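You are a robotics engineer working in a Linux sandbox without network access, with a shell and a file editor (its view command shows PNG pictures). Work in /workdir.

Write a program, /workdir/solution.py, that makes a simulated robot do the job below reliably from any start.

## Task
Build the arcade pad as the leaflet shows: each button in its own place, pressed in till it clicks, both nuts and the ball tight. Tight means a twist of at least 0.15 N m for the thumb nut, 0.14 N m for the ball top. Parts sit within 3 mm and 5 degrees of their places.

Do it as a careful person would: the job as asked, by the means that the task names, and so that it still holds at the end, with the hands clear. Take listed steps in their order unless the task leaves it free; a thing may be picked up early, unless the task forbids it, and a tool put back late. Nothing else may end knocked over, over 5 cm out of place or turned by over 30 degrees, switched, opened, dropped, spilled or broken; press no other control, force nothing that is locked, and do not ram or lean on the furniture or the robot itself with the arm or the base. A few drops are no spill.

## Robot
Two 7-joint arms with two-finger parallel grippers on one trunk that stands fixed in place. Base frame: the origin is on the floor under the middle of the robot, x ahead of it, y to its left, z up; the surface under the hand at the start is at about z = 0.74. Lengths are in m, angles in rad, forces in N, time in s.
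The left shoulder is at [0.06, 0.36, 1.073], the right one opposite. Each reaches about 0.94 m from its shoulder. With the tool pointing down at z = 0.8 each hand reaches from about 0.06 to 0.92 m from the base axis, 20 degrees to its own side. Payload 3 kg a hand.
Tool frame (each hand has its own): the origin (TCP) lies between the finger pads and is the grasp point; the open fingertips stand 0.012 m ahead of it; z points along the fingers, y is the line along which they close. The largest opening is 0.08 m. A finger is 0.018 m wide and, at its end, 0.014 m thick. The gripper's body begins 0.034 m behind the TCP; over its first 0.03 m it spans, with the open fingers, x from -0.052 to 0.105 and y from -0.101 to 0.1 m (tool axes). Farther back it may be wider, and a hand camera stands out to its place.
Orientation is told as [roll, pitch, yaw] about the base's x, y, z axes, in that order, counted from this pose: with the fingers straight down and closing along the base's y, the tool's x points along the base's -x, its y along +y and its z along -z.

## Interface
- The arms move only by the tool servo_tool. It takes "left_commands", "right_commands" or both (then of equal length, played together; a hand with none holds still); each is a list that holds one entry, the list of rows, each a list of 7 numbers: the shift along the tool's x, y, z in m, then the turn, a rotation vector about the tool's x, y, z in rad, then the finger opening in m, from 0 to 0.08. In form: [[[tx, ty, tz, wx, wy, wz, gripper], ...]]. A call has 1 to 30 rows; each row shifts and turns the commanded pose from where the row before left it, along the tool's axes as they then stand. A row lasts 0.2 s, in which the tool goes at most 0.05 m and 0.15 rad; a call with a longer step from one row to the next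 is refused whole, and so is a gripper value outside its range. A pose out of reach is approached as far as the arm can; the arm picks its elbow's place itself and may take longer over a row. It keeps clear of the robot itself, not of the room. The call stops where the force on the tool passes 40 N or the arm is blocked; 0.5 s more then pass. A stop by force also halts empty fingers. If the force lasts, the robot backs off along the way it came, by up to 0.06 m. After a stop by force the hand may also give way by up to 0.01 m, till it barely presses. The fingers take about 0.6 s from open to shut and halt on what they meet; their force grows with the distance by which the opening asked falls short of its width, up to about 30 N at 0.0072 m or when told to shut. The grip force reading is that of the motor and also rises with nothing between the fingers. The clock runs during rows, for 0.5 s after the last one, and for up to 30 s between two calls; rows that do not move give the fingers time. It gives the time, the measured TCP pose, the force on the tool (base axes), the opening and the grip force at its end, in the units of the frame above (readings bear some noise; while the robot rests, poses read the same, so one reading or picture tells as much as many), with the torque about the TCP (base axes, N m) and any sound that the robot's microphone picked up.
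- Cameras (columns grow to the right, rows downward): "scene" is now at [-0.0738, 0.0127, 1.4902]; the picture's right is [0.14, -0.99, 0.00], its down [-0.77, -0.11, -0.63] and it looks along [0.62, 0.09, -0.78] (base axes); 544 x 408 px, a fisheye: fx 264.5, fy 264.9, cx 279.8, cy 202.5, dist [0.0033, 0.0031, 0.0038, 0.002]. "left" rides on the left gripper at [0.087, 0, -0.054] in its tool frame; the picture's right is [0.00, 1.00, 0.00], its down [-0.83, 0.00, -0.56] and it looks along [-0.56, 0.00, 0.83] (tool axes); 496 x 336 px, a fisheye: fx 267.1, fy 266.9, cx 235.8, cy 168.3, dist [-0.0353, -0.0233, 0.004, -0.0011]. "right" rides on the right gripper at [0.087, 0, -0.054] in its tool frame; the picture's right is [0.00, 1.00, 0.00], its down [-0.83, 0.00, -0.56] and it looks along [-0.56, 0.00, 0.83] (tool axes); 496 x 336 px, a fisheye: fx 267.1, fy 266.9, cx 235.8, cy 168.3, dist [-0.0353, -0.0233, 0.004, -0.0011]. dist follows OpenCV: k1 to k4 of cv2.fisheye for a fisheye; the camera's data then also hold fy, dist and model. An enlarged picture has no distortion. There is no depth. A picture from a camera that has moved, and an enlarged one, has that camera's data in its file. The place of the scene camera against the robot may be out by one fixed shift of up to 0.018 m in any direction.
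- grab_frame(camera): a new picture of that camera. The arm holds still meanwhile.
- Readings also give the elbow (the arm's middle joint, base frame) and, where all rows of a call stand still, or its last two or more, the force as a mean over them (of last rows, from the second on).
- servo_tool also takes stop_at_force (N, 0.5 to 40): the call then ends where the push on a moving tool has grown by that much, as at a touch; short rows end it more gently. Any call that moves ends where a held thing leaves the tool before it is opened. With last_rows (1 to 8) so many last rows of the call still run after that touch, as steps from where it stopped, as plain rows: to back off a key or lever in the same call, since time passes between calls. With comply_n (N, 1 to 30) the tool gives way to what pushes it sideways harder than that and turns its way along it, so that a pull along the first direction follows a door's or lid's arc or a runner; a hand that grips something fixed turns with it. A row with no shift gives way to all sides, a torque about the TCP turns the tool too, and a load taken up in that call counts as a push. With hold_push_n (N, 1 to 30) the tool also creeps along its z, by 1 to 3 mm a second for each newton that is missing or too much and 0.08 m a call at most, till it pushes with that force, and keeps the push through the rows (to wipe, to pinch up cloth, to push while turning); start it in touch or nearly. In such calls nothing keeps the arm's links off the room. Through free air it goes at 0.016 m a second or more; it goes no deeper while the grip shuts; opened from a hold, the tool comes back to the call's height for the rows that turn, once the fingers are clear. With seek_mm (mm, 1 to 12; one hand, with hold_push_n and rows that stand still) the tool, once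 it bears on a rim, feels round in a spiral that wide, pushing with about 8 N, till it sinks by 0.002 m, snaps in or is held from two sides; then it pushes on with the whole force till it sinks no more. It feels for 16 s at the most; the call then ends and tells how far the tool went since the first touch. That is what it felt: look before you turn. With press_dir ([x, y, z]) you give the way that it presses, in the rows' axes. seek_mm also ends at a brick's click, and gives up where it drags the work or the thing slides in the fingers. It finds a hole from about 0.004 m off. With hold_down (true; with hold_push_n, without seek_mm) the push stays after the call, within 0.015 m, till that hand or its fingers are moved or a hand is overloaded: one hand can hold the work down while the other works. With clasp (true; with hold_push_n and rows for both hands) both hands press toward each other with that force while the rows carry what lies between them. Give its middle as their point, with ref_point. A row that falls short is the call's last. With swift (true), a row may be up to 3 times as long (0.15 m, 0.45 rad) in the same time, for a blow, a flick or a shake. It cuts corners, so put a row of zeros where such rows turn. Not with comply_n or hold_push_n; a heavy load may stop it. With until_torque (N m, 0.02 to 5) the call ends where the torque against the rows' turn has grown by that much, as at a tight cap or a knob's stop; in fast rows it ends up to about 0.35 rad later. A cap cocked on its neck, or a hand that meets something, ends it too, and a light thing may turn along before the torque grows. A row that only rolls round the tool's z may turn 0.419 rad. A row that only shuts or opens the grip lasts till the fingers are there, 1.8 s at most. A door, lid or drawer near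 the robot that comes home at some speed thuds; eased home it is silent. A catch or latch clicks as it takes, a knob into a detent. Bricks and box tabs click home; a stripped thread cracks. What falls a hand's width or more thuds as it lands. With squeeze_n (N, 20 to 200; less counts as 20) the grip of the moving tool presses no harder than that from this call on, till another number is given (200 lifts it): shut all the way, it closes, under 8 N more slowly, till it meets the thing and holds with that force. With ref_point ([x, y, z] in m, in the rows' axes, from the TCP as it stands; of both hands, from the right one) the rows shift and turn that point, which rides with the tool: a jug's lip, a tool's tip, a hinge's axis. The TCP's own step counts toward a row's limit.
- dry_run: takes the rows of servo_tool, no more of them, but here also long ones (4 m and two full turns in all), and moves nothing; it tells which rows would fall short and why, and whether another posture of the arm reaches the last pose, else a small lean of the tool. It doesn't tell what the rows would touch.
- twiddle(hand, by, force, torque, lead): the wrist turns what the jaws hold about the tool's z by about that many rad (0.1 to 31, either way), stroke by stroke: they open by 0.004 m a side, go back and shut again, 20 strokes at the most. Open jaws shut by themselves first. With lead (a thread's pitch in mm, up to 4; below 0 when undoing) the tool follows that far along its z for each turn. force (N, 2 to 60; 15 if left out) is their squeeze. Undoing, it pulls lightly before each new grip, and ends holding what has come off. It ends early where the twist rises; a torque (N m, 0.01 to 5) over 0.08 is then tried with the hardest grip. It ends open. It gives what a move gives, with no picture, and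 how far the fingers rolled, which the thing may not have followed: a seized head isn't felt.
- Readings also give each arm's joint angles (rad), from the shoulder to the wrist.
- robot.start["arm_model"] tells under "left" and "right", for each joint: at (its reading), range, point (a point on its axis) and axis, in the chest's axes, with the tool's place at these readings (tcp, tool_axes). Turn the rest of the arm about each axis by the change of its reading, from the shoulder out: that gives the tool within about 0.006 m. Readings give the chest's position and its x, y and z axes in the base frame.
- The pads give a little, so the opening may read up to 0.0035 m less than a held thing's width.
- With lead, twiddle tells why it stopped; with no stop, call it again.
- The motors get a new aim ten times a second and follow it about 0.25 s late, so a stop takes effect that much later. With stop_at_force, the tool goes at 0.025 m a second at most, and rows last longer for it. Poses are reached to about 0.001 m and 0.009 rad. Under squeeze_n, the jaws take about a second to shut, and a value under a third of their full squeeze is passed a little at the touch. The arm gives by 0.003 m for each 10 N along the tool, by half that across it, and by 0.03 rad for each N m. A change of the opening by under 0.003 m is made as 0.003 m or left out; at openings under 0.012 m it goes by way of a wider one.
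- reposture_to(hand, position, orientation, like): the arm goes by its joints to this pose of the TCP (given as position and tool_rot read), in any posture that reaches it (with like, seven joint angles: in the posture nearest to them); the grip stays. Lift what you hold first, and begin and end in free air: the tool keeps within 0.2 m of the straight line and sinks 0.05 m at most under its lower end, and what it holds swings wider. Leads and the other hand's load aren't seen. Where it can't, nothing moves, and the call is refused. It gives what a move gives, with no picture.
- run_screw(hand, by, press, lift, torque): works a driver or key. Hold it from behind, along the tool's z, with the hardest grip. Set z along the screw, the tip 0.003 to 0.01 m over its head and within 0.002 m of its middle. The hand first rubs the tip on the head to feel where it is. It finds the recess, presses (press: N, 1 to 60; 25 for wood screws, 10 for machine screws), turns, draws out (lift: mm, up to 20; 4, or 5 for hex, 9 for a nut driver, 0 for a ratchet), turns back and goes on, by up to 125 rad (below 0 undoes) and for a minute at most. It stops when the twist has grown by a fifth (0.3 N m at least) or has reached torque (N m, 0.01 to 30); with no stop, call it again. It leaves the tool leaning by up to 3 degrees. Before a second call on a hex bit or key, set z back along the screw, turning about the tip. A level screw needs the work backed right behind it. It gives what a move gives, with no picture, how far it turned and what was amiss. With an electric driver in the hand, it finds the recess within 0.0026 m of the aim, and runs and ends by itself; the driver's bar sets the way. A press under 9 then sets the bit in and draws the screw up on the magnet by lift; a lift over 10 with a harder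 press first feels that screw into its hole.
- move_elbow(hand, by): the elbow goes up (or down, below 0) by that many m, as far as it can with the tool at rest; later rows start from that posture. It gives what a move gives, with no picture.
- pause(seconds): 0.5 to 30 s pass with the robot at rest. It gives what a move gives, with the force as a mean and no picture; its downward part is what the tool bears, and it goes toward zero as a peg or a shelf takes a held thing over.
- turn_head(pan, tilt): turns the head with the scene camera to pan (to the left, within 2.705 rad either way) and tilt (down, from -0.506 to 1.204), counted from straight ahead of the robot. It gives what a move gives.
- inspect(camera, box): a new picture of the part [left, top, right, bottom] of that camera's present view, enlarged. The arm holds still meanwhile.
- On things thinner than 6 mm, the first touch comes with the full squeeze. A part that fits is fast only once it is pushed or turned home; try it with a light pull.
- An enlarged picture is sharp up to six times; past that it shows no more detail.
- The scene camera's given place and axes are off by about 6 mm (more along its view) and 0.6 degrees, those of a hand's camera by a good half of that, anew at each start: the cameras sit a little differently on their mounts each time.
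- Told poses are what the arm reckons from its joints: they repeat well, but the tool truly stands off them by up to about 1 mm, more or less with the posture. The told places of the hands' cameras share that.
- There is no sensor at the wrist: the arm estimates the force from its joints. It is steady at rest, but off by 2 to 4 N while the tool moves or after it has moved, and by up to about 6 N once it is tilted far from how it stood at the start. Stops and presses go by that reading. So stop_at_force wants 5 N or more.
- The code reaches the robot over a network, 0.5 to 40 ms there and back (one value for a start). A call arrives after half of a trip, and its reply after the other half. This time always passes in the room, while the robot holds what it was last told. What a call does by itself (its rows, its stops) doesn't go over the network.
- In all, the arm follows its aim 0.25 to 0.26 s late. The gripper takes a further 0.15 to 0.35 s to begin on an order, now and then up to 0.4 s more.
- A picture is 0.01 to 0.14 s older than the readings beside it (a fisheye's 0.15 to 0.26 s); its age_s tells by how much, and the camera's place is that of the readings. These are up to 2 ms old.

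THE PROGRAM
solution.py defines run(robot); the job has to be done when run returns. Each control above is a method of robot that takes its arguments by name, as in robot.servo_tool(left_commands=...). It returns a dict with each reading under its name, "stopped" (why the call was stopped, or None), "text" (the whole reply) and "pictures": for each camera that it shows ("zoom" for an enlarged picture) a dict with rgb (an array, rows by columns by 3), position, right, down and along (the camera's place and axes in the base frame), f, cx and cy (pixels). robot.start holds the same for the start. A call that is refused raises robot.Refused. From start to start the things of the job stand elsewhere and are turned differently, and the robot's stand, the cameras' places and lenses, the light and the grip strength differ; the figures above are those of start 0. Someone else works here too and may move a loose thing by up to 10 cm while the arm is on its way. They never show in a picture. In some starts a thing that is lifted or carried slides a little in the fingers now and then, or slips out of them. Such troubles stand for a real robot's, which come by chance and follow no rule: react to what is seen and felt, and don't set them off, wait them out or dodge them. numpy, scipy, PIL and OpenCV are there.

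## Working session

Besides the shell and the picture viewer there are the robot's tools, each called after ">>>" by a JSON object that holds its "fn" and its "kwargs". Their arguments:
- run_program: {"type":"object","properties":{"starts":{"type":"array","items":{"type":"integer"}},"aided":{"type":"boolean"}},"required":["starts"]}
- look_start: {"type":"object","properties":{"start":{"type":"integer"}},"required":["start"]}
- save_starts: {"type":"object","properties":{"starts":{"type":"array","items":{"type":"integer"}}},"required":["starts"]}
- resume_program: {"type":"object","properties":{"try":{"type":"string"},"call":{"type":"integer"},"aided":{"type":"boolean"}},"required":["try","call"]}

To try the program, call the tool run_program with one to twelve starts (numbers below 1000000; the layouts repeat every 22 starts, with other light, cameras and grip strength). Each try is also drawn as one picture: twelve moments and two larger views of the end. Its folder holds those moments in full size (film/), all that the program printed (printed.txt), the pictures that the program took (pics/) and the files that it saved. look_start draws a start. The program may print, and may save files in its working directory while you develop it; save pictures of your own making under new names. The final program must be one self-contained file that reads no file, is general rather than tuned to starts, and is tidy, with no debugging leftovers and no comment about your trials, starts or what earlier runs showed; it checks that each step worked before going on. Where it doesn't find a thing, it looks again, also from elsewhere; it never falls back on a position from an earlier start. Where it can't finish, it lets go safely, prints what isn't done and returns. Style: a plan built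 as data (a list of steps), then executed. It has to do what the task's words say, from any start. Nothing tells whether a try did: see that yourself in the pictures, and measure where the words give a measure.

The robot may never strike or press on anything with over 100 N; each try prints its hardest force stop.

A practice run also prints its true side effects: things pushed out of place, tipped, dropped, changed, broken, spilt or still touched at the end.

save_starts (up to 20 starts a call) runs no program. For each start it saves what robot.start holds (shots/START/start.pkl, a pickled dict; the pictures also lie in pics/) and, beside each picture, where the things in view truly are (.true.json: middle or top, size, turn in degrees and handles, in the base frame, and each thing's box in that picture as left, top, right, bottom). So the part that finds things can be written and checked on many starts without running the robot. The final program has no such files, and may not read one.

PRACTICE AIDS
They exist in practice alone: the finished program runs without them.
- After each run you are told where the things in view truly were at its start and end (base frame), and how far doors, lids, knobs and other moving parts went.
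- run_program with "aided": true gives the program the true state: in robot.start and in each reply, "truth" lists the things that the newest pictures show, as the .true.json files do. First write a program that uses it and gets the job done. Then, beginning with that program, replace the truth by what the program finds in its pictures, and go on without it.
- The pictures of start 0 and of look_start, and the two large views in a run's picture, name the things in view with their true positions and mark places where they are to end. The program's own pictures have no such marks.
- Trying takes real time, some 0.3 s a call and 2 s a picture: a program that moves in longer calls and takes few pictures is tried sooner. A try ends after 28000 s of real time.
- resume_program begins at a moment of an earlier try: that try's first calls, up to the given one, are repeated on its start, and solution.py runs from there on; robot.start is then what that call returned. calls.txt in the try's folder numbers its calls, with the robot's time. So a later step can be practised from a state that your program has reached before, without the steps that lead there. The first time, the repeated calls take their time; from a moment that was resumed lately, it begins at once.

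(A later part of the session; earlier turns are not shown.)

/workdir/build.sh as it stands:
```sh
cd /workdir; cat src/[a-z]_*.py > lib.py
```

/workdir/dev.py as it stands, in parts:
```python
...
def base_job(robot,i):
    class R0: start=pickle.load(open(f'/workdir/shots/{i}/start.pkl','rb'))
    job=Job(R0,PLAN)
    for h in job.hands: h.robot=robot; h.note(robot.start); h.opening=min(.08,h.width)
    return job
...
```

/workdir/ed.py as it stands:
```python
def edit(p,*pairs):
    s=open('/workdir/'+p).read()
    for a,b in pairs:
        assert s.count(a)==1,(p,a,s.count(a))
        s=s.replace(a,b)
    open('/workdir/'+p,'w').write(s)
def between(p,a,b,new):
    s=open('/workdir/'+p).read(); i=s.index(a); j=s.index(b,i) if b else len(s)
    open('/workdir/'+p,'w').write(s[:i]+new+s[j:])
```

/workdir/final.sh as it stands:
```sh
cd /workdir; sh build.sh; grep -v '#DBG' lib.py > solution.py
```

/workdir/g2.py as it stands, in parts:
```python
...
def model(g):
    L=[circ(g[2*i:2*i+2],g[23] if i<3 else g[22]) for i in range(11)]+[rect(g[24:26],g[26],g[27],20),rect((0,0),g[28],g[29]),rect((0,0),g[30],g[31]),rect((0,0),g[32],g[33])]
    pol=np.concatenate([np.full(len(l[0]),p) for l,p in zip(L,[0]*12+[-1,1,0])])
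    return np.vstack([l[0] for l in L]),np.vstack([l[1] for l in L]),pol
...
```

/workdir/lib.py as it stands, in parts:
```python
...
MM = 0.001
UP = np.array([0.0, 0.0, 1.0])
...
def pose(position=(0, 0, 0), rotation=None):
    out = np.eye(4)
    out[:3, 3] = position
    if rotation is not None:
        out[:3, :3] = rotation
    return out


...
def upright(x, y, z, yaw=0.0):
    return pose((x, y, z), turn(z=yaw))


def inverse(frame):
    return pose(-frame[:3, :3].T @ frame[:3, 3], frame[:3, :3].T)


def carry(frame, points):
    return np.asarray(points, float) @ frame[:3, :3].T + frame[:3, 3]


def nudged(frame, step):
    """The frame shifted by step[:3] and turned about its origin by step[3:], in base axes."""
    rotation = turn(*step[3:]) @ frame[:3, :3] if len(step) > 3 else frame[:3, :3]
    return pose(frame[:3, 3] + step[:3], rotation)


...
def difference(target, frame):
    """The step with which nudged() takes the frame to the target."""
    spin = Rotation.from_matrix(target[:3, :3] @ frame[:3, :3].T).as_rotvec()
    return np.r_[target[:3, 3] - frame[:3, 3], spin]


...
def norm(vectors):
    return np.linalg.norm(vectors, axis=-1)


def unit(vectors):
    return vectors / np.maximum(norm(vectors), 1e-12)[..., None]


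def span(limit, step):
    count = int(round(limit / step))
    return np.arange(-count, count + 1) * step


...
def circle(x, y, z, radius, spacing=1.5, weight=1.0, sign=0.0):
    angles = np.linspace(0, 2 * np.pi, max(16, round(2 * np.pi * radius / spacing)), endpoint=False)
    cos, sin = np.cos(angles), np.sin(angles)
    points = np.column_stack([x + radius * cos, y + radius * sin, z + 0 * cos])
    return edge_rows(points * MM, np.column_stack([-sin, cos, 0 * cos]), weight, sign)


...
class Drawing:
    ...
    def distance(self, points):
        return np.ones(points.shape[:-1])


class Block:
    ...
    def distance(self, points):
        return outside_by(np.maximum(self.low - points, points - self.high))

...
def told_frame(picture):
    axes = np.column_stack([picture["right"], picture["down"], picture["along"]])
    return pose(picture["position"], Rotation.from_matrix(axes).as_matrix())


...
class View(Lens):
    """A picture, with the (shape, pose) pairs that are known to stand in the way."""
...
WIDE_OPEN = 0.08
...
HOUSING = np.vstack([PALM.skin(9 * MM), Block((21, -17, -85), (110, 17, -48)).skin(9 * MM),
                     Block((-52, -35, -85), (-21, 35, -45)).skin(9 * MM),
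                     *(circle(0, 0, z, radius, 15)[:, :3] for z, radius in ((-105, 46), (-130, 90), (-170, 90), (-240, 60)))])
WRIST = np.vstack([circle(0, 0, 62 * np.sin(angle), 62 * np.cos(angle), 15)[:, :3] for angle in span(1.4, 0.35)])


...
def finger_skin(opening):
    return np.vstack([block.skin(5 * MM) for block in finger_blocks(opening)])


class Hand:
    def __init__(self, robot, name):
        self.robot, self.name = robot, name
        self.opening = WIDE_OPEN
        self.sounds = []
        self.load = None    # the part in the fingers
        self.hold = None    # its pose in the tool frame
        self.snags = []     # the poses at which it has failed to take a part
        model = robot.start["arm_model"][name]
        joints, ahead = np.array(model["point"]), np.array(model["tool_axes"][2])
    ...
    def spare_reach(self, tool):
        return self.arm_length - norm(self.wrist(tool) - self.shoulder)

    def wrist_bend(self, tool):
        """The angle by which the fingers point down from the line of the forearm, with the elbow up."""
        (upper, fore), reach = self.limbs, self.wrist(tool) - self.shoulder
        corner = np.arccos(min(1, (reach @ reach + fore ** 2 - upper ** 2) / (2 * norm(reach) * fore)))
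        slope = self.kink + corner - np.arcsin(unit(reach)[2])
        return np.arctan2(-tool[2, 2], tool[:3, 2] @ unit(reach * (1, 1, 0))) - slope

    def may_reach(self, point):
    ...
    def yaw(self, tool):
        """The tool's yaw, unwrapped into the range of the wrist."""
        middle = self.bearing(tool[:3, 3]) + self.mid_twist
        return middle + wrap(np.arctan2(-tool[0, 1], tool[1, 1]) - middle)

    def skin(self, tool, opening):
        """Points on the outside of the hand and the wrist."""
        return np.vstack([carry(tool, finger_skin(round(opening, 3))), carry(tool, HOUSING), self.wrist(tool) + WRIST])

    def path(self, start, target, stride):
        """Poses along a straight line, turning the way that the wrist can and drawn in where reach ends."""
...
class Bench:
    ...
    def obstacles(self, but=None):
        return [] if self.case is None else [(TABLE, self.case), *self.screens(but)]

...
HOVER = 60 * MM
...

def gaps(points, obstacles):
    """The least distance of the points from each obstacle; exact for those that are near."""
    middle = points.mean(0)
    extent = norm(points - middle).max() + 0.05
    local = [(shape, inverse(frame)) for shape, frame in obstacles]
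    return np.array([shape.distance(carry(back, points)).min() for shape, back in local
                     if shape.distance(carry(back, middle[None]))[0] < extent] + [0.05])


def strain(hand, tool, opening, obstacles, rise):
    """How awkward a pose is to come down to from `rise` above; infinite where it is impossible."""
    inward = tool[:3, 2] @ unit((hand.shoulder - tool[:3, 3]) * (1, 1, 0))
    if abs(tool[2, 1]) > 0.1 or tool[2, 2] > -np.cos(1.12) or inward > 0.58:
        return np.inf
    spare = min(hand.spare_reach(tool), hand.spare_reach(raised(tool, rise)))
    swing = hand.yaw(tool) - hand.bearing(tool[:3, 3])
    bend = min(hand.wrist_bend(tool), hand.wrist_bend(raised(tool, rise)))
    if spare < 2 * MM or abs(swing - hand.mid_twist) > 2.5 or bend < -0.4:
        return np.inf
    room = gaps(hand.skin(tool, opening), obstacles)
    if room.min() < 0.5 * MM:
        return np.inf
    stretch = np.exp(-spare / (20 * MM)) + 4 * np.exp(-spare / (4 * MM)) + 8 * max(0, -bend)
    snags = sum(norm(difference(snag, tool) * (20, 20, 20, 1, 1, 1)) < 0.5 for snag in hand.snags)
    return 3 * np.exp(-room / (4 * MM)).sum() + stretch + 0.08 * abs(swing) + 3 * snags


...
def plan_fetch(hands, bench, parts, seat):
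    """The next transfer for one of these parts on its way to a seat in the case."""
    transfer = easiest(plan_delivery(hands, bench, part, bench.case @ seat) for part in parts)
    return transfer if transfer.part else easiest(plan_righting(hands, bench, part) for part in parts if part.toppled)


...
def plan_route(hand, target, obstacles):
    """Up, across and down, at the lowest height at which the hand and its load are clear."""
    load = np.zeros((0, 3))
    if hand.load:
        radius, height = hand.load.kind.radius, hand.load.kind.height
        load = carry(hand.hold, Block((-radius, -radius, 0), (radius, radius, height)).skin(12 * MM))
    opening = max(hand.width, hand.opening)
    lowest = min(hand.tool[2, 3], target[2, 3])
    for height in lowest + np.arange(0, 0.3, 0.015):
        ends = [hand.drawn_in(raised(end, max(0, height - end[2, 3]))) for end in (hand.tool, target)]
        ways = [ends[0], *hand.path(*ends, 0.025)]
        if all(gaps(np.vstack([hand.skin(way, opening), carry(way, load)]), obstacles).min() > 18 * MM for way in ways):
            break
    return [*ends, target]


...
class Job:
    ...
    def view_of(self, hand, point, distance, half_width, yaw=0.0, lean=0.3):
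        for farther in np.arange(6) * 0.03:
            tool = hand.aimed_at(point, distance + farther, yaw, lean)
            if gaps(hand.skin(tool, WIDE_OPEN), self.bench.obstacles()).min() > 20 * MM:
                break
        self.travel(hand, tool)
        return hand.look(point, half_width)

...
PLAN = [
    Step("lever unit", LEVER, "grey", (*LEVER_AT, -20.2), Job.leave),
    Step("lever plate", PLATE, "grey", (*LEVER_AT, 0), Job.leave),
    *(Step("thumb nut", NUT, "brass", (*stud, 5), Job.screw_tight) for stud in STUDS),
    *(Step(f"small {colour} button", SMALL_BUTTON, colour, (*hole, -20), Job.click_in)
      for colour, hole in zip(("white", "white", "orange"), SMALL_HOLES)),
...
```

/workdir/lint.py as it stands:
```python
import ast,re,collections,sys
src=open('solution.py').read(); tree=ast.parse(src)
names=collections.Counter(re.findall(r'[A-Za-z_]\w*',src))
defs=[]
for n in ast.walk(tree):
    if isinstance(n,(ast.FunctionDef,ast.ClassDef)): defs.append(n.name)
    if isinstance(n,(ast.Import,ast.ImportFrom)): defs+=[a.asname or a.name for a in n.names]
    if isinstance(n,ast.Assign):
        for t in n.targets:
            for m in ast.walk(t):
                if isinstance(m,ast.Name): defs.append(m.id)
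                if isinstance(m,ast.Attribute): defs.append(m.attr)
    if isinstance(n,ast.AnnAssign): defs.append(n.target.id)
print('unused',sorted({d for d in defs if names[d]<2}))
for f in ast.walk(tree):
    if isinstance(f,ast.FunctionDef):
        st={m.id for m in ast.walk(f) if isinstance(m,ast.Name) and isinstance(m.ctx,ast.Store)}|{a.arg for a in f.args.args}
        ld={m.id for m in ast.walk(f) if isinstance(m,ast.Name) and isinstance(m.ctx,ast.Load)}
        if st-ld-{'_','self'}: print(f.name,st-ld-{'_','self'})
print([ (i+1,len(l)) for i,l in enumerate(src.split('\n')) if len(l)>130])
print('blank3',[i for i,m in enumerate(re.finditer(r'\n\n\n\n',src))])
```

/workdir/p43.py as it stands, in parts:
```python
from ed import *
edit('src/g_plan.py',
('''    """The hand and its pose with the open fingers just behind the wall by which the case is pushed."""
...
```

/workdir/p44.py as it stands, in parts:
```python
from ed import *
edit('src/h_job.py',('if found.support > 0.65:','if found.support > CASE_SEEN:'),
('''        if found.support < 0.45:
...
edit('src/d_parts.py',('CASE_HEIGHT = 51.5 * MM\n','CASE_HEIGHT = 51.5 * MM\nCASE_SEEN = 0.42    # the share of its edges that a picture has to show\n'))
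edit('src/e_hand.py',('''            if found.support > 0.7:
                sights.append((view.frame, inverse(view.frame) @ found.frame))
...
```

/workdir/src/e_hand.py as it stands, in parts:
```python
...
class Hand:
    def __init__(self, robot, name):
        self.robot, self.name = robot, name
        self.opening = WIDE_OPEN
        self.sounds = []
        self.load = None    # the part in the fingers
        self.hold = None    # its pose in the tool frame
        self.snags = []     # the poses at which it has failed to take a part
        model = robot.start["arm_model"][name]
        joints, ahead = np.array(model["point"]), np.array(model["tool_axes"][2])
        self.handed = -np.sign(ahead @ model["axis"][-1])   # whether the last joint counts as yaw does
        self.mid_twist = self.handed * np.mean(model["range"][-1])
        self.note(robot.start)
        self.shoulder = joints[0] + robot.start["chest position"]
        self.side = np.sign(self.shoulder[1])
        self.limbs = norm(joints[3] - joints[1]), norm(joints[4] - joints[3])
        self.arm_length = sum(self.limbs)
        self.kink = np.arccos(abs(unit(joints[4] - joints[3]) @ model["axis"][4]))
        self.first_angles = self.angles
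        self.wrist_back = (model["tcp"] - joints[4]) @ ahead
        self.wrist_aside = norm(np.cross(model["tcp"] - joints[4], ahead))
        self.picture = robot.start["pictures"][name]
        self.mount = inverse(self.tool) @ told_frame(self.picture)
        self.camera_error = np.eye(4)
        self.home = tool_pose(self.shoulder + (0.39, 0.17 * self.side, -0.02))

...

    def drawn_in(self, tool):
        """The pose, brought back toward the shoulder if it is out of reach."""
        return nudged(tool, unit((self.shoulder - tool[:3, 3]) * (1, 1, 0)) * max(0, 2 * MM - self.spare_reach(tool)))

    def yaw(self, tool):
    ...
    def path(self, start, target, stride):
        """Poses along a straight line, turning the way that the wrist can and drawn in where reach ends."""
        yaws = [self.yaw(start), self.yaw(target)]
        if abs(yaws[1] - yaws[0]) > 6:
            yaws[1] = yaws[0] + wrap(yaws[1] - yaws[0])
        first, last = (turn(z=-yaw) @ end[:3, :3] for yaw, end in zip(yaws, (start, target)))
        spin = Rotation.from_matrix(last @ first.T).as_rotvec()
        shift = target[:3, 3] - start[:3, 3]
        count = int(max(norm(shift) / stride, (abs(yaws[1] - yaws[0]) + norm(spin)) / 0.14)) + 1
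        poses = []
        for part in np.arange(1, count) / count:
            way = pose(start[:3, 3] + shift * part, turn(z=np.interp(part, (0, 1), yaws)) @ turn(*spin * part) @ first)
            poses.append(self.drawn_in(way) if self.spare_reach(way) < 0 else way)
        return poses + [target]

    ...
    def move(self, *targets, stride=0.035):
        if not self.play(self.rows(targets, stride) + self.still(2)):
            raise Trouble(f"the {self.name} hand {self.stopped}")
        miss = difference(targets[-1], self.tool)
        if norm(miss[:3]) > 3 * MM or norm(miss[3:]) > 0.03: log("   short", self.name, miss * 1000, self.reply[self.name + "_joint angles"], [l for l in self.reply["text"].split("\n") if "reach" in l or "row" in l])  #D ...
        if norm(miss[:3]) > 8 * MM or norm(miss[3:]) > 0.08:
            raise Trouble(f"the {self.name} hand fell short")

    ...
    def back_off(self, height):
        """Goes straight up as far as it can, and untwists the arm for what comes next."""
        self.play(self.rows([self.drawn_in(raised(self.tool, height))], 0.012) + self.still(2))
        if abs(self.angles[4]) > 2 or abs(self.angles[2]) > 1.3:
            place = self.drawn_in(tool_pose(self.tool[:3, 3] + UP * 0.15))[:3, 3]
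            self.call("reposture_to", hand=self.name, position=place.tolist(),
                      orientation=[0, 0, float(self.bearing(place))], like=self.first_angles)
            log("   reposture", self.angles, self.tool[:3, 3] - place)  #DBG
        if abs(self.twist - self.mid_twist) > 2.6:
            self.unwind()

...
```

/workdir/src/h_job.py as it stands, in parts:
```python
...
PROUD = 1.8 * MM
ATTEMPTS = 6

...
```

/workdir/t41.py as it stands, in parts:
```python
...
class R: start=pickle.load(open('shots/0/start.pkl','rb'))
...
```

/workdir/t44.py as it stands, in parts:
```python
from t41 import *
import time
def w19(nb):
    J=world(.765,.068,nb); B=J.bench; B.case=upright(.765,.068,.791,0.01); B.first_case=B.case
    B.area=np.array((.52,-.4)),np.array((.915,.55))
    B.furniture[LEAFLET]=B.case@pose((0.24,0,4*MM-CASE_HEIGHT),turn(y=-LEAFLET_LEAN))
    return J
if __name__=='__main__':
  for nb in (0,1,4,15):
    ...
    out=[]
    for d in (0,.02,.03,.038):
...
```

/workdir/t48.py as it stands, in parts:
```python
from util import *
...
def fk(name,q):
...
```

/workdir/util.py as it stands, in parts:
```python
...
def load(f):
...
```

```bash
cd /workdir; cat > p45.py <<'E'
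from ed import *
edit('src/e_hand.py',
('''WRIST = np.vstack([circle(0, 0, 62 * np.sin(angle), 62 * np.cos(angle), 15)[:, :3] for angle in span(1.4, 0.35)])
''','''FOREARM_RADIUS = 56 * MM
FOREARM_BULGE = 75 * MM     # how far it stands out at the wrist, toward the other arm
'''),
('''    def wrist_bend(self, tool):
        """The angle by which the fingers point down from the line of the forearm, with the elbow up."""
        (upper, fore), reach = self.limbs, self.wrist(tool) - self.shoulder
        corner = np.arccos(min(1, (reach @ reach + fore ** 2 - upper ** 2) / (2 * norm(reach) * fore)))
        slope = self.kink + corner - np.arcsin(unit(reach)[2])
        return np.arctan2(-tool[2, 2], tool[:3, 2] @ unit(reach * (1, 1, 0))) - slope
''','''    def forearm_line(self, tool):
        """The level direction of the forearm and the angle by which it slopes down, with the elbow up."""
        (upper, fore), reach = self.limbs, self.wrist(tool) - self.shoulder
        corner = np.arccos(min(1, (reach @ reach + fore ** 2 - upper ** 2) / (2 * norm(reach) * fore)))
        return unit(reach * (1, 1, 0)), self.kink + corner - np.arcsin(unit(reach)[2])

    def wrist_bend(self, tool):
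        """The angle by which the fingers point down from the line of the forearm."""
        outward, slope = self.forearm_line(tool)
        return np.arctan2(-tool[2, 2], tool[:3, 2] @ outward) - slope

    def forearm(self, tool):
        """The middles of the balls that stand for the wrist and for the forearm's bulge beside it."""
        outward, slope = self.forearm_line(tool)
        ahead, left = tool[:3, 2], np.cross(UP, outward)
        hinge = unit(np.cross(outward * np.cos(slope) - UP * np.sin(slope), ahead))
        hinge *= np.copysign(1, hinge @ left)
        wrist = tool[:3, 3] - ahead * self.wrist_back + np.cross(hinge, ahead) * self.wrist_aside
        return wrist - np.outer((0, 0.5, 1), hinge * self.side * FOREARM_BULGE)
'''),
('''    def skin(self, tool, opening):
        """Points on the outside of the hand and the wrist."""
        return np.vstack([carry(tool, finger_skin(round(opening, 3))), carry(tool, HOUSING), self.wrist(tool) + WRIST])
''','''    def room(self, tool, opening, obstacles):
        """The gaps that the hand and the forearm leave to the obstacles."""
        skin = carry(tool, np.vstack([finger_skin(round(opening, 3)), HOUSING]))
        return np.r_[gaps(skin, obstacles), gaps(self.forearm(tool), obstacles, FOREARM_RADIUS)]
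'''),
('''class Hand:
''','''def gaps(points, obstacles, radius=0.0):
    """The least distance of balls round the points from each obstacle; exact for those that are near."""
    middle = points.mean(0)
    extent = norm(points - middle).max() + radius + 0.05
    local = [(shape, inverse(frame)) for shape, frame in obstacles]
    return np.array([shape.distance(carry(back, points)).min() - radius for shape, back in local
                     if shape.distance(carry(back, middle[None]))[0] < extent] + [0.05])


class Hand:
'''))
between('src/g_plan.py','def gaps(points','def strain','')
edit('src/g_plan.py',
('room = gaps(hand.skin(tool, opening), obstacles)','room = hand.room(tool, opening, obstacles)'),
('''    snags = sum(norm(difference(snag, tool) * (20, 20, 20, 1, 1, 1)) < 0.5 for snag in hand.snags)
''','''    snags = sum(max(0, 1 - norm(difference(snag, tool) * (20, 20, 20, 1, 1, 1)) / 0.7) for snag in hand.snags)
'''),
('0.08 * abs(swing) + 3 * snags','0.08 * abs(swing) + 5 * snags'),
('''    load = np.zeros((0, 3))
''','''    load = np.zeros((1, 3))
'''),
('''        if all(gaps(np.vstack([hand.skin(way, opening), carry(way, load)]), obstacles).min() > 18 * MM for way in ways):
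''','''        if all(min(*hand.room(way, opening, obstacles), *gaps(carry(way, load), obstacles)) > 18 * MM for way in ways):
'''))
edit('src/h_job.py',('gaps(hand.skin(tool, WIDE_OPEN), self.bench.obstacles()).min()','hand.room(tool, WIDE_OPEN, self.bench.obstacles()).min()'))
E
cat ed.py; PYTHONPATH=. python3 p45.py; sh build.sh; grep -n "skin(" lib.py | cut -c1-140; sed -n '/^def easiest/,/^def opening_for/p' src/g_plan.py | head -12
cat > t49.py <<'E'
from t44 import *
from t48 import fk
R.start=pickle.load(open('shots/19/start.pkl','rb'))
J=w19(15); B=J.bench; h=J.hands[1]
for q,cx in (([0.084, 1.388, 0.236, 0.777, -0.726, 0.457, -2.44],.7335),([0.187, 1.367, 0.021, 0.812, -0.419, 0.4, -2.55],.734),([0.18, 1.361, 0.04, 0.822, -0.457, 0.408, -2.525],.735),([0.164, 1.372, 0.068, 0.808, -0.487, 0.419, -2.525],.736)):
    Jn,tcp,ax=fk('left',q); tool=pose(tcp,ax); B.case=upright(cx,.0705,.791,.02)
    print(h.forearm(tool)[[0,2]].ravel(),Jn[4][0],Jn[4][0]-Jn[5][1]*.075,gaps(h.forearm(tool),B.obstacles(),FOREARM_RADIUS).min())
p=B.parts[15]; p.frame=upright(.915,.188,B.table); seat=pose(np.array(PLAN[15].place)*MM)
for cx in (.765,.7335):
    B.case=upright(cx,.0705,.791,.02); t0=time.time(); t=plan_fetch(J.hands,B,[p],seat); print(cx,t.effort,round(time.time()-t0))
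    if t.part:
        tool=t.source@inverse(t.grasp.hold); print(tool[:3,2], t.hand.yaw(tool), t.hand.spare_reach(tool), t.hand.wrist_bend(tool), np.sort(t.hand.room(tool,t.grasp.opening,B.obstacles(p)))[:4], gaps(h.forearm(tool),B.obstacles(),FOREARM_RADIUS).min())
E
python3 -u t49.py
```

```text
def edit(p,*pairs):
    s=open('/workdir/'+p).read()
    for a,b in pairs:
        assert s.count(a)==1,(p,a,s.count(a))
        s=s.replace(a,b)
    open('/workdir/'+p,'w').write(s)
def between(p,a,b,new):
    s=open('/workdir/'+p).read(); i=s.index(a); j=s.index(b,i) if b else len(s)
    open('/workdir/'+p,'w').write(s[:i]+new+s[j:])
176:    def skin(self, spacing):
656:HOUSING = np.vstack([PALM.skin(9 * MM), Block((21, -17, -85), (110, 17, -48)).skin(9 * MM),
657:                     Block((-52, -35, -85), (-21, 35, -45)).skin(9 * MM),
678:def finger_skin(opening):
679:    return np.vstack([block.skin(5 * MM) for block in finger_blocks(opening)])
783:        skin = carry(tool, np.vstack([finger_skin(round(opening, 3)), HOUSING]))
1475:    return gaps(carry(case, CASE_BOX.skin(10 * MM)), things).min() < 8 * MM
1513:        load = carry(hand.hold, Block((-radius, -radius, 0), (radius, radius, height)).skin(12 * MM))
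def easiest(transfers):
    return min([Transfer(np.inf), *transfers], key=lambda transfer: transfer.effort)


def strain(hand, tool, opening, obstacles, rise):
    """How awkward a pose is to come down to from `rise` above; infinite where it is impossible."""
    inward = tool[:3, 2] @ unit((hand.shoulder - tool[:3, 3]) * (1, 1, 0))
    if abs(tool[2, 1]) > 0.1 or tool[2, 2] > -np.cos(1.12) or inward > 0.58:
        return np.inf
    spare = min(hand.spare_reach(tool), hand.spare_reach(raised(tool, rise)))
    swing = hand.yaw(tool) - hand.bearing(tool[:3, 3])
    bend = min(hand.wrist_bend(tool), hand.wrist_bend(raised(tool, rise)))
[0.738 0.229 0.908 0.706 0.166 0.883] [0.74  0.234 0.91 ] [0.705 0.174 0.883] -0.006345533049063129
[0.737 0.229 0.905 0.704 0.166 0.88 ] [0.735 0.226 0.904] [0.705 0.161 0.881] -0.007892785483047594
[0.736 0.227 0.906 0.703 0.165 0.88 ] [0.735 0.225 0.905] [0.703 0.161 0.881] -0.0063829741054764536
[0.736 0.228 0.903 0.704 0.165 0.879] [0.736 0.227 0.903] [0.704 0.164 0.879] -0.007818035938216256
0.765 9.527957850167057 16
[ 0.426 -0.086 -0.9  ] -3.340112566462622 0.004543141194850664 0.5951057207247031 [0.002 0.009 0.012 0.02 ] 0.03221669485960576
0.7335 6.1025558290057536 16
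[ 0.47  -0.095 -0.878] -3.340112566462622 0.006033409003640133 0.5087449218867764 [0.01  0.014 0.015 0.032] 0.014349660109904398
```

```bash
cd /workdir; L=runs/045_start41/log.txt; for k in "   case " "   load " "   seated " "   pick " "slid?" "examined"; do echo "$k: $(grep -F "$k" $L | awk '{print $NF}' | sort -n | head -8 | tr '\n' ' ')"; done; echo all runs; for k in "   case " "   load " "   seated " "   pick " ; do echo "$k: $(cat runs/0{38,40,41}*/log.txt 2>/dev/null | grep -F "$k" | awk '{print $NF}' | sort -n | head -12 | tr '\n' ' ')"; done; ls runs/045_start41 | head -8; cat > t50.py <<'E'
from util import *
import re
out=[]
for d in sorted(glob.glob('runs/0[2-4]*_start*')):
    n=int(d.split('start')[1])
    if n in [o[0] for o in out] or not os.path.exists(d+'/pics/000_left.png'): continue
    r=[n]
    for c in ('left','right'):
        p=load(d+f'/pics/000_{c}.png'); v=View(p,told_frame(p)); r+=[round(float(v.grain),3),int(np.median(v.rgb))]
    out.append(r)
print(sorted(out))
E
python3 t50.py
```

```text
   case : 0.62 0.64 0.64 0.64 0.65 0.66 0.68 0.69 
   load : 0.27 0.48 0.79 0.79 0.85 0.86 0.87 0.87 
   seated : 0.82 0.83 0.87 0.89 0.9 0.9 0.92 0.92 
   pick : 0.71 0.74 0.76 0.76 0.8 0.81 0.83 0.83 
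slid?: 0.83 0.87 0.97 0.97 
examined: 0.89 0.91 0.97 0.98 0.98 0.98 0.98 
all runs
   case : 0.6 0.61 0.62 0.65 0.65 0.66 0.67 0.68 0.68 0.73 0.74 0.74 
   load : 0.24 0.71 0.76 0.78 0.78 0.78 0.79 0.8 0.81 0.82 0.82 0.83 
   seated : 0.79 0.84 0.84 0.84 0.85 0.87 0.88 0.88 0.89 0.9 0.91 0.92 
   pick : 0.03 0.03 0.06 0.1 0.11 0.11 0.48 0.71 0.72 0.73 0.73 0.73 
calls.txt
film
film.png
keep.pkl
log.txt
pics
printed.txt
solution.py
[[0, 0.056, 180, 0.049, 134], [1, 0.038, 169, 0.057, 149], [2, 0.035, 136, 0.056, 131], [3, 0.057, 165, 0.036, 166], [4, 0.047, 129, 0.067, 110], [5, 0.04, 130, 0.047, 174], [6, 0.042, 114, 0.044, 108], [7, 0.043, 169, 0.069, 151], [8, 0.039, 169, 0.055, 146], [9, 0.041, 145, 0.049, 137], [10, 0.055, 164, 0.071, 167], [11, 0.048, 156, 0.043, 143], [12, 0.041, 135, 0.047, 118], [13, 0.039, 104, 0.04, 80], [14, 0.039, 156, 0.051, 131], [15, 0.046, 137, 0.041, 117], [16, 0.05, 152, 0.054, 135], [17, 0.037, 148, 0.072, 145], [18, 0.038, 170, 0.043, 148], [19, 0.056, 137, 0.033, 126], [20, 0.046, 157, 0.043, 147], [21, 0.048, 133, 0.056, 140], [22, 0.05, 179, 0.064, 135], [23, 0.059, 157, 0.068, 137], [24, 0.052, 138, 0.035, 137], [25, 0.067, 169, 0.05, 144], [26, 0.048, 152, 0.066, 147], [30, 0.049, 122, 0.049, 127], [31, 0.053, 139, 0.04, 125], [32, 0.034, 149, 0.073, 136], [34, 0.078, 93, 0.038, 110], [37, 0.072, 135, 0.05, 119], [41, 0.045, 145, 0.051, 150], [45, 0.077, 160, 0.034, 144], [46, 0.05, 129, 0.046, 136], [47, 0.043, 156, 0.035, 134], [48, 0.054, 171, 0.038, 125], [49, 0.05, 128, 0.046, 96], [50, 0.052, 140, 0.041, 130], [51, 0.061, 131, 0.059, 118], [52, 0.061, 146, 0.065, 146], [53, 0.07, 133, 0.059, 145]]
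```

```bash
cd /workdir; sh final.sh; python3 lint.py; sh build.sh; cp lib.py solution.py; rm -rf src_v43; cp -r src src_v43
```

```text
unused ['run']
edges {'eye'}
hides {'eye'}
edges {'eye'}
leave {'part'}
[]
blank3 []
```

>>> {"fn": "run_program", "kwargs": {"starts": [63,56,59,54]}}

```text
start 63: the program ran to its end; ended at 1769 s after 657 calls; force stops 0; side effects: none; picture: runs/046_start63/film.png
truly, at the start (base frame, m): lever unit middle [0.604, 0.437, 0.774], turned -160.0 degrees; lever plate middle [0.735, 0.32, 0.756], turned -102.0 degrees; shaft sleeve middle [0.915, 0.188, 0.759], turned -174.0 degrees; dust washer middle [0.762, 0.431, 0.761], turned -84.0 degrees; thumb nut middle [0.627, 0.216, 0.748], turned -110.0 degrees; thumb nut middle [0.636, 0.139, 0.748], turned 178.0 degrees; ball top middle [0.913, 0.504, 0.756], turned 174.0 degrees; large red pushbutton middle [0.818, -0.152, 0.755], turned -179.0 degrees; large red pushbutton middle [0.567, -0.087, 0.755], turned -4.0 degrees; large yellow pushbutton middle [0.63, -0.306, 0.755], turned 1.0 degrees; large yellow pushbutton middle [0.718, -0.262, 0.755], turned -110.0 degrees; large green pushbutton middle [0.648, -0.131, 0.755], turned 96.0 degrees; large green pushbutton middle [0.705, -0.163, 0.755], turned 71.0 degrees; large blue pushbutton middle [0.637, -0.213, 0.755], turned -155.0 degrees; large blue pushbutton middle [0.84, -0.374, 0.755], turned 120.0 degrees; small white pushbutton middle [0.798, -0.221, 0.755], turned 123.0 degrees
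truly, at the end (base frame, m): lever unit middle [0.764, 0.165, 0.806], turned -178.0 degrees; lever plate middle [0.764, 0.165, 0.794], turned -90.0 degrees; shaft sleeve middle [0.764, 0.165, 0.811], turned 20.0 degrees; dust washer middle [0.764, 0.164, 0.798], turned -105.0 degrees; thumb nut middle [0.811, 0.165, 0.805], turned -108.0 degrees; thumb nut middle [0.717, 0.164, 0.805], turned 171.0 degrees; ball top middle [0.764, 0.165, 0.848], turned 4.0 degrees; large red pushbutton middle [0.773, 0.065, 0.787], turned 152.0 degrees; large red pushbutton middle [0.731, 0.065, 0.787], turned -17.0 degrees; large yellow pushbutton middle [0.743, 0.025, 0.787], turned 84.0 degrees; large yellow pushbutton middle [0.785, 0.025, 0.787], turned -88.0 degrees; large green pushbutton middle [0.743, -0.015, 0.787], turned 165.0 degrees; large green pushbutton middle [0.785, -0.015, 0.787], turned 52.0 degrees; large blue pushbutton middle [0.738, -0.055, 0.787], turned -99.0 degrees; large blue pushbutton middle [0.78, -0.055, 0.787], turned 160.0 degrees; small white pushbutton middle [0.833, -0.015, 0.787], turned -148.0 degrees
The arcade pad is built.

start 56: the program ran to its end; ended at 2040 s after 672 calls; force stops 0; side effects: none; picture: runs/046_start56/film.png
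truly, at the start (base frame, m): lever unit middle [0.551, -0.061, 0.774], turned -159.0 degrees; lever plate middle [0.782, 0.308, 0.756], turned -101.0 degrees; shaft sleeve middle [0.856, 0.188, 0.759], turned 104.0 degrees; dust washer middle [0.748, 0.43, 0.761], turned -96.0 degrees; thumb nut middle [0.866, 0.421, 0.748], turned 97.0 degrees; thumb nut middle [0.547, 0.412, 0.748], turned -139.0 degrees; ball top middle [0.634, 0.54, 0.756], turned 31.0 degrees; large red pushbutton middle [0.821, -0.358, 0.755], turned -140.0 degrees; large red pushbutton middle [0.494, -0.167, 0.755], turned 44.0 degrees; large yellow pushbutton middle [0.579, -0.293, 0.755], turned -121.0 degrees; large yellow pushbutton middle [0.864, -0.007, 0.755], turned 8.0 degrees; large green pushbutton middle [0.883, -0.265, 0.755], turned 23.0 degrees; large green pushbutton middle [0.809, -0.285, 0.755], turned 74.0 degrees; large blue pushbutton middle [0.657, -0.139, 0.755], turned -143.0 degrees; large blue pushbutton middle [0.852, -0.198, 0.755], turned 64.0 degrees; small white pushbutton middle [0.603, -0.14, 0.755], turned 94.0 degrees
truly, at the end (base frame, m): lever unit middle [0.68, 0.166, 0.806], turned -178.0 degrees; lever plate middle [0.68, 0.166, 0.794], turned -89.0 degrees; shaft sleeve middle [0.68, 0.166, 0.811], turned -93.0 degrees; dust washer middle [0.681, 0.166, 0.798], turned -119.0 degrees; thumb nut middle [0.633, 0.166, 0.805], turned 79.0 degrees; thumb nut middle [0.727, 0.166, 0.805], turned -154.0 degrees; ball top middle [0.68, 0.166, 0.848], turned -2.0 degrees; large red pushbutton middle [0.688, 0.066, 0.787], turned -76.0 degrees; large red pushbutton middle [0.646, 0.066, 0.787], turned 25.0 degrees; large yellow pushbutton middle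 [0.659, 0.026, 0.787], turned -35.0 degrees; large yellow pushbutton middle [0.701, 0.026, 0.787], turned -69.0 degrees; large green pushbutton middle [0.701, -0.014, 0.787], turned 169.0 degrees; large green pushbutton middle [0.659, -0.014, 0.787], turned 148.0 degrees; large blue pushbutton middle [0.653, -0.054, 0.787], turned -151.0 degrees; large blue pushbutton middle [0.695, -0.054, 0.787], turned 93.0 degrees; small white pushbutton middle [0.749, 0.027, 0.787], turned 56.0 degrees
The arcade pad is built.

start 59: the program ran to its end; ended at 1889 s after 688 calls; force stops 0; side effects: none; picture: runs/046_start59/film.png
truly, at the start (base frame, m): lever unit middle [0.534, 0.117, 0.774], turned 131.0 degrees; lever plate middle [0.689, 0.343, 0.756], turned -82.0 degrees; shaft sleeve middle [0.575, 0.395, 0.759], turned 9.0 degrees; dust washer middle [0.699, 0.512, 0.761], turned -97.0 degrees; thumb nut middle [0.572, 0.48, 0.748], turned 8.0 degrees; thumb nut middle [0.532, 0.286, 0.748], turned -145.0 degrees; ball top middle [0.628, 0.593, 0.756], turned -23.0 degrees; large red pushbutton middle [0.566, -0.262, 0.755], turned -172.0 degrees; large red pushbutton middle [0.778, -0.087, 0.755], turned 117.0 degrees; large yellow pushbutton middle [0.863, -0.025, 0.755], turned 100.0 degrees; large yellow pushbutton middle [0.807, -0.244, 0.755], turned 9.0 degrees; large green pushbutton middle [0.542, -0.159, 0.755], turned 57.0 degrees; large green pushbutton middle [0.546, -0.047, 0.755], turned -33.0 degrees; large blue pushbutton middle [0.873, -0.205, 0.755], turned 27.0 degrees; large blue pushbutton middle [0.685, -0.217, 0.755], turned -27.0 degrees; small white pushbutton middle [0.611, -0.172, 0.755], turned -25.0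 degrees
truly, at the end (base frame, m): lever unit middle [0.675, 0.214, 0.806], turned -178.0 degrees; lever plate middle [0.676, 0.213, 0.794], turned -89.0 degrees; shaft sleeve middle [0.675, 0.213, 0.811], turned -1.0 degrees; dust washer middle [0.675, 0.214, 0.798], turned -123.0 degrees; thumb nut middle [0.722, 0.214, 0.805], turned -58.0 degrees; thumb nut middle [0.628, 0.213, 0.805], turned -163.0 degrees; ball top middle [0.675, 0.214, 0.848], turned -98.0 degrees; large red pushbutton middle [0.642, 0.113, 0.787], turned -146.0 degrees; large red pushbutton middle [0.684, 0.114, 0.787], turned 55.0 degrees; large yellow pushbutton middle [0.697, 0.074, 0.787], turned 102.0 degrees; large yellow pushbutton middle [0.655, 0.073, 0.787], turned 80.0 degrees; large green pushbutton middle [0.655, 0.033, 0.787], turned 113.0 degrees; large green pushbutton middle [0.697, 0.034, 0.787], turned -78.0 degrees; large blue pushbutton middle [0.692, -0.006, 0.787], turned 59.0 degrees; large blue pushbutton middle [0.65, -0.007, 0.787], turned 36.0 degrees; small white pushbutton middle [0.745, 0.075, 0.787], turned -3.0 degrees
Setback with the large yellow button: the large yellow button is not between the fingers.
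Setback with the large yellow button: the right hand fell short.
Setback with the large yellow button: the right hand fell short.
Setback with the large yellow button: the right hand fell short.
The arcade pad is built.

start 54: the program ran to its end; ended at 1618 s after 654 calls; force stops 0; side effects: none; picture: runs/046_start54/film.png
truly, at the start (base frame, m): lever unit middle [0.525, 0.417, 0.774], turned -60.0 degrees; lever plate middle [0.675, 0.381, 0.756], turned -93.0 degrees; shaft sleeve middle [0.823, 0.348, 0.759], turned 169.0 degrees; dust washer middle [0.692, 0.493, 0.761], turned -104.0 degrees; thumb nut middle [0.604, 0.636, 0.748], turned 97.0 degrees; thumb nut middle [0.553, 0.601, 0.748], turned 155.0 degrees; ball top middle [0.489, 0.673, 0.756], turned -55.0 degrees; large red pushbutton middle [0.529, -0.146, 0.755], turned 175.0 degrees; large red pushbutton middle [0.514, 0.28, 0.755], turned 82.0 degrees; large yellow pushbutton middle [0.745, -0.193, 0.755], turned 4.0 degrees; large yellow pushbutton middle [0.81, 0.14, 0.755], turned -98.0 degrees; large green pushbutton middle [0.737, -0.091, 0.755], turned -53.0 degrees; large green pushbutton middle [0.633, -0.095, 0.755], turned 75.0 degrees; large blue pushbutton middle [0.566, -0.297, 0.755], turned 36.0 degrees; large blue pushbutton middle [0.518, 0.08, 0.755], turned 24.0 degrees; small white pushbutton middle [0.804, -0.278, 0.755], turned -21.0 degrees
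truly, at the end (base frame, m): lever unit middle [0.664, 0.263, 0.806], turned -88.0 degrees; lever plate middle [0.664, 0.263, 0.794], turned -89.0 degrees; shaft sleeve middle [0.664, 0.264, 0.811], turned 162.0 degrees; dust washer middle [0.663, 0.264, 0.798], turned -125.0 degrees; thumb nut middle [0.617, 0.263, 0.805], turned 51.0 degrees; thumb nut middle [0.711, 0.264, 0.805], turned 127.0 degrees; ball top middle [0.664, 0.263, 0.848], turned -99.0 degrees; large red pushbutton middle [0.63, 0.163, 0.787], turned 173.0 degrees; large red pushbutton middle [0.672, 0.164, 0.787], turned 84.0 degrees; large yellow pushbutton middle [0.643, 0.123, 0.787], turned 76.0 degrees; large yellow pushbutton middle [0.685, 0.124, 0.787], turned -131.0 degrees; large green pushbutton middle [0.685, 0.084, 0.787], turned -146.0 degrees; large green pushbutton middle [0.643, 0.083, 0.787], turned 97.0 degrees; large blue pushbutton middle [0.637, 0.043, 0.787], turned 110.0 degrees; large blue pushbutton middle [0.679, 0.044, 0.787], turned 74.0 degrees; small white pushbutton middle [0.733, 0.124, 0.787], turned 8.0 degrees
Setback with the small orange button: the small orange button is not between the fingers.
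The arcade pad is built.
```

```bash
cd /workdir; L=runs/046_start59/log.txt; n=$(grep -n "TROUBLE" $L | head -1 | cut -d: -f1); sed -n "$((n-8)),$((n+34))p" $L | cut -c1-330; echo; L=runs/046_start54/log.txt; n=$(grep -n "TROUBLE" $L | head -1 | cut -d: -f1); sed -n "$((n-4)),$((n+6))p" $L | cut -c1-230; grep -E "sleeve|pushed|ball" runs/046_start63/log.txt | cut -c1-150
```

```text
[1044s #118]    case [-0.04  0.06  0.31 -0.73  2.22  0.36] 0.88
[1044s #119]    seated large yellow button [-0.14 -0.36  0.8  -0.03  0.3  -0.  ] 0.98
[1080s #119]    short right [-1.3   2.1   1.8  -7.   -3.01 -1.99] [-0.194, -0.344, -0.213, 2.482, -0.079, 1.004, -0.354] []
[1098s #119]    pushed left [-38.    -0.45  -0.  ] [-42.45  -0.1    3.35  -4.9   -6.06   0.54] [7.6 1.7 2. ] 
[1107s #120] case? [676.17 118.13 791.39] 0.01 0.78
[1107s #120] large yellow button right effort 6.03 lean 0.55 from [ 0.86 -0.02] relay
[1152s #121]    pick [-0.23 -0.31  0.27  0.    0.   -0.  ] 0.95
[1161s #121]    grip 0.0 [ 0.36  0.12 -0.1   1.69  0.22 -7.24]
[1161s #121] TROUBLE the large yellow button is not between the fingers
[1174s #121]    short right [  -7.87   -2.03    6.4    12.44  -48.07 -232.53] [0.408, 1.433, 0.112, 0.105, -0.11, 1.618, 0.01] []
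[1175s #121]    short right [  -8.77   -2.63    6.2    13.4   -47.73 -192.51] [0.401, 1.422, 0.201, 0.124, -0.197, 1.609, 0.056] ['right hand out of reach, approached as far as the arm can: row 3 (row 3: joint 4 at its end (1 is at the shoulder); short by 0.003 m and 0.035 rad)']
[1175s #121] TROUBLE the right hand fell short
[1182s #121]    short right [  -6.67   -2.33  -36.     11.73  -30.6  -132.45] [0.405, 1.374, 0.192, 0.108, -0.192, 1.658, 0.115] ['right hand out of reach, approached as far as the arm can: row 3 (row 3: joint 4 at its end (1 is at the shoulder); short by 0.01 m and 0.035 rad)']
[1183s #121]    short right [  -7.87   -2.03  -33.3    10.48  -30.93 -114.48] [0.398, 1.374, 0.262, 0.119, -0.262, 1.649, 0.138] ['right hand out of reach, approached as far as the arm can: row 3 (row 3: joint 4 at its end (1 is at the shoulder); short by 0.015 m and 0.052 rad)']
[1183s #121] TROUBLE the right hand fell short
[1190s #121]    short right [ -5.47  -1.53 -59.4    5.02 -22.96 -75.55] [0.394, 1.344, 0.354, 0.11, -0.349, 1.681, 0.178] ['right hand out of reach, approached as far as the arm can: row 4 (row 4: joint 4 at its end (1 is at the shoulder); short by 0.029 m and 0.035 rad)']
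[1191s #121]    short right [ -6.57  -2.13 -50.7    4.92 -22.98 -66.55] [0.389, 1.36, 0.466, 0.105, -0.461, 1.672, 0.19] ['right hand out of reach, approached as far as the arm can: row 3 (row 3: joint 4 at its end (1 is at the shoulder); short by 0.021 m and 0.035 rad)']
[1191s #121] TROUBLE the right hand fell short
[1201s #121]    elbow [ 0.37 -0.31  1.17] [ 0.35 -0.28  1.19] -0.04
[1207s #123]    traces large yellow button [[891.0, 70.0, 740.0], [877.0, 55.0, 740.0], [907.0, 91.0, 740.0]] [ 0.86 -0.02  0.74]
[1228s #126]    examined large yellow button [890.8   70.09 740.35] [894.47  69.7  739.87] 0.0 -1.93 0.86
[1228s #126] large yellow button left effort 6.75 lean 0.65 from [0.89 0.07] relay
[1266s #127]    pick [-0.57 -0.12  0.38 -0.   -0.   -0.  ] 0.94
[1275s #127]    grip 32.0 [-0.55  0.32  0.58  0.84 -2.41 -4.81]
[1283s #128]    load [0.46 0.55 0.46] 0.96
[1288s #128]    down [ 0.05 -0.92  0.2   5.68  1.44  0.73] 0.0
[1292s #128] large yellow button left effort 1.38 lean 0.0 from [0.53 0.02] 
[1305s #128]    elbow [0.19 0.17 1.31] [0.2  0.19 1.31] -0.06
[1307s #129]    pick [-0.73  0.49 -0.07  0.    0.    0.  ] 0.88
[1316s #129]    grip 32.0 [ 0.23 -0.51  0.01 -2.46  2.64 -2.09]
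[1322s #130]    load [-0.22  0.55 -0.02] 0.87
[1322s #131]    case [0.17 1.05 0.12 0.1  0.5  1.44] 0.9
[1322s #131]    off [ 0.84 -0.93 32.91 -2.91 -1.54 -3.64]
[1325s #132]    load [ 0.04  0.03 -0.04] 0.86
[1325s #133]    case [ 0.03 -0.16  0.14  0.05  0.04  0.24] 0.93
[1325s #133]    off [-0.44  0.09 24.09 -2.73 -1.07 -3.98]
[1329s #133]    in (0, 0) 13.06 [-1.2  2.   0.8] 
[1333s #134]    case [ 0.15 -0.29 -0.25 -0.71 -0.83 -2.35] 0.84
[1333s #135]    seated large yellow button [ 0.02  0.78  2.38 -1.48 -0.64  0.  ] 0.97
[1340s #135]    !! left snap stopped in row 12 (left hand): the force on the tool changed by as much as was asked; the commanded pose now lies on the row's line, as far along as the tool got
[1341s #135]    press [-0.4   0.19  0.35] [-0.5  1.2  1.8]
[1344s #136]    case [ 0.06  0.01 -0.27 -0.59 -0.92  0.49] 0.88
[1344s #137]    seated large yellow button [-0.19  0.61  0.9  -0.76 -0.66  0.  ] 0.99

[821s #82] small orange button left effort 0.69 lean 0.0 from [ 0.54 -0.06] 
[827s #82]    elbow [0.3  0.26 1.27] [0.29 0.25 1.28] 0.07
[828s #83]    pick [ 0.13 -0.29 -0.19  0.    0.    0.  ] 0.81
[837s #83]    grip 0.0 [-0.38 -0.11 -0.37 -2.27  3.85 -1.12]
[837s #83] TROUBLE the small orange button is not between the fingers
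[844s #83]    elbow [0.29 0.25 1.27] [0.28 0.23 1.28] 0.04
[862s #85]    traces small orange button [[574.0, -106.0, 740.0]] [ 0.54 -0.06  0.74]
[882s #88]    examined small orange button [ 574.3  -105.71  739.86] [ 573.35 -105.97  739.84] 0.0 -1.07 0.93
[882s #88] small orange button left effort 0.74 lean 0.0 from [ 0.57 -0.11] 
[900s #88]    short right [-1.7 -1.7 -2.   1.  -9.  -0. ] [-0.36, -0.344, -0.044, 2.478, -0.023, 1.014, -0.387] []
[908s #88]    short left [ 3.05  0.93 -0.64  1.68  1.08  3.14] [0.532, 0.763, 0.244, 1.614, -0.236, 0.791, 1.447] []
[1360s #164] shaft sleeve left effort 9.13 lean 0.45 from [0.91 0.19] relay
[1435s #166] shaft sleeve left effort 1.23 lean 0.0 from [0.57 0.05] 
[1479s #173]    seated shaft sleeve [-0.41 -0.67  0.29  1.04 -0.03  0.  ] 0.98
[1518s #180] ball top left effort 5.79 lean 0.5 from [0.91 0.5 ] relay
[1573s #182] ball top left effort 0.66 lean 0.0 from [0.57 0.05] 
[1675s #189]    seated ball top [-0.15  0.23  3.06 -0.23 -0.15  0.  ] 1.0
[1758s #191]    seated ball top [-0.35  0.29  0.37 -0.29 -0.36  0.  ] 0.99
[1758s #193]    seated ball top [-0.32  0.25  0.32 -0.25 -0.33  0.  ] 0.99
```

```bash
cd /workdir; cat > p46.py <<'E'
from ed import *
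edit('src/e_hand.py',
('''FOREARM_RADIUS = 56 * MM
''','''SPARE_REACH = 8 * MM        # kept in hand on the way, where the ends allow it
FOREARM_RADIUS = 56 * MM
'''),
('''        self.kink = ''','''        self.straight_elbow = model["at"][3] - np.arccos(unit(joints[3] - joints[1]) @ unit(joints[4] - joints[3]))
        self.kink = '''),
('''    def drawn_in(self, tool):
        """The pose, brought back toward the shoulder if it is out of reach."""
        return nudged(tool, unit((self.shoulder - tool[:3, 3]) * (1, 1, 0)) * max(0, 2 * MM - self.spare_reach(tool)))
''','''    def drawn_in(self, tool, spare=SPARE_REACH):
        """The pose, brought back toward the shoulder if it leaves less reach to spare than this."""
        return nudged(tool, unit((self.shoulder - tool[:3, 3]) * (1, 1, 0)) * max(0, spare - self.spare_reach(tool)))
'''),
('''        poses = []
        for part in np.arange(1, count) / count:
''','''        poses, spare = [], min(SPARE_REACH, self.spare_reach(start), self.spare_reach(target))
        for part in np.arange(1, count) / count:
'''),
('poses.append(self.drawn_in(way) if self.spare_reach(way) < 0 else way)','poses.append(self.drawn_in(way, spare))'),
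('if abs(self.angles[4]) > 2 or abs(self.angles[2]) > 1.3:','if abs(self.angles[4]) > 2 or abs(self.angles[2]) > 1.3 or self.angles[3] < self.straight_elbow:'))
edit('src/h_job.py',('ATTEMPTS = 6','ATTEMPTS = 8'))
E
PYTHONPATH=. python3 p46.py; awk '$2>1155 && $2<1185' runs/046_start59/calls.txt | tr '\n' ';'; cat > e17.py <<'E'
def run(robot):
    job=base_job(robot,0); h=job.hands[0]
    print(h.straight_elbow, job.hands[1].straight_elbow, h.angles, h.tool[:3,3], h.spare_reach(h.tool))
    h.back_off(HOVER); print(h.angles, h.tool[:3,3], h.stopped)
    h.move(h.home); print(h.angles, h.tool[:3,3])
E
sh mk.sh e17.py
```

```text
393 1157.4 s servo_tool;394 1159.1 s servo_tool;395 1161.2 s servo_tool;396 1162.4 s servo_tool;397 1164.5 s servo_tool;398 1166.6 s servo_tool;399 1173.0 s servo_tool;400 1174.0 s servo_tool;401 1175.1 s servo_tool;402 1176.3 s servo_tool;403 1178.4 s servo_tool;404 1180.5 s servo_tool;405 1181.9 s servo_tool;406 1183.1 s servo_tool;407 1184.2 s servo_tool;
```

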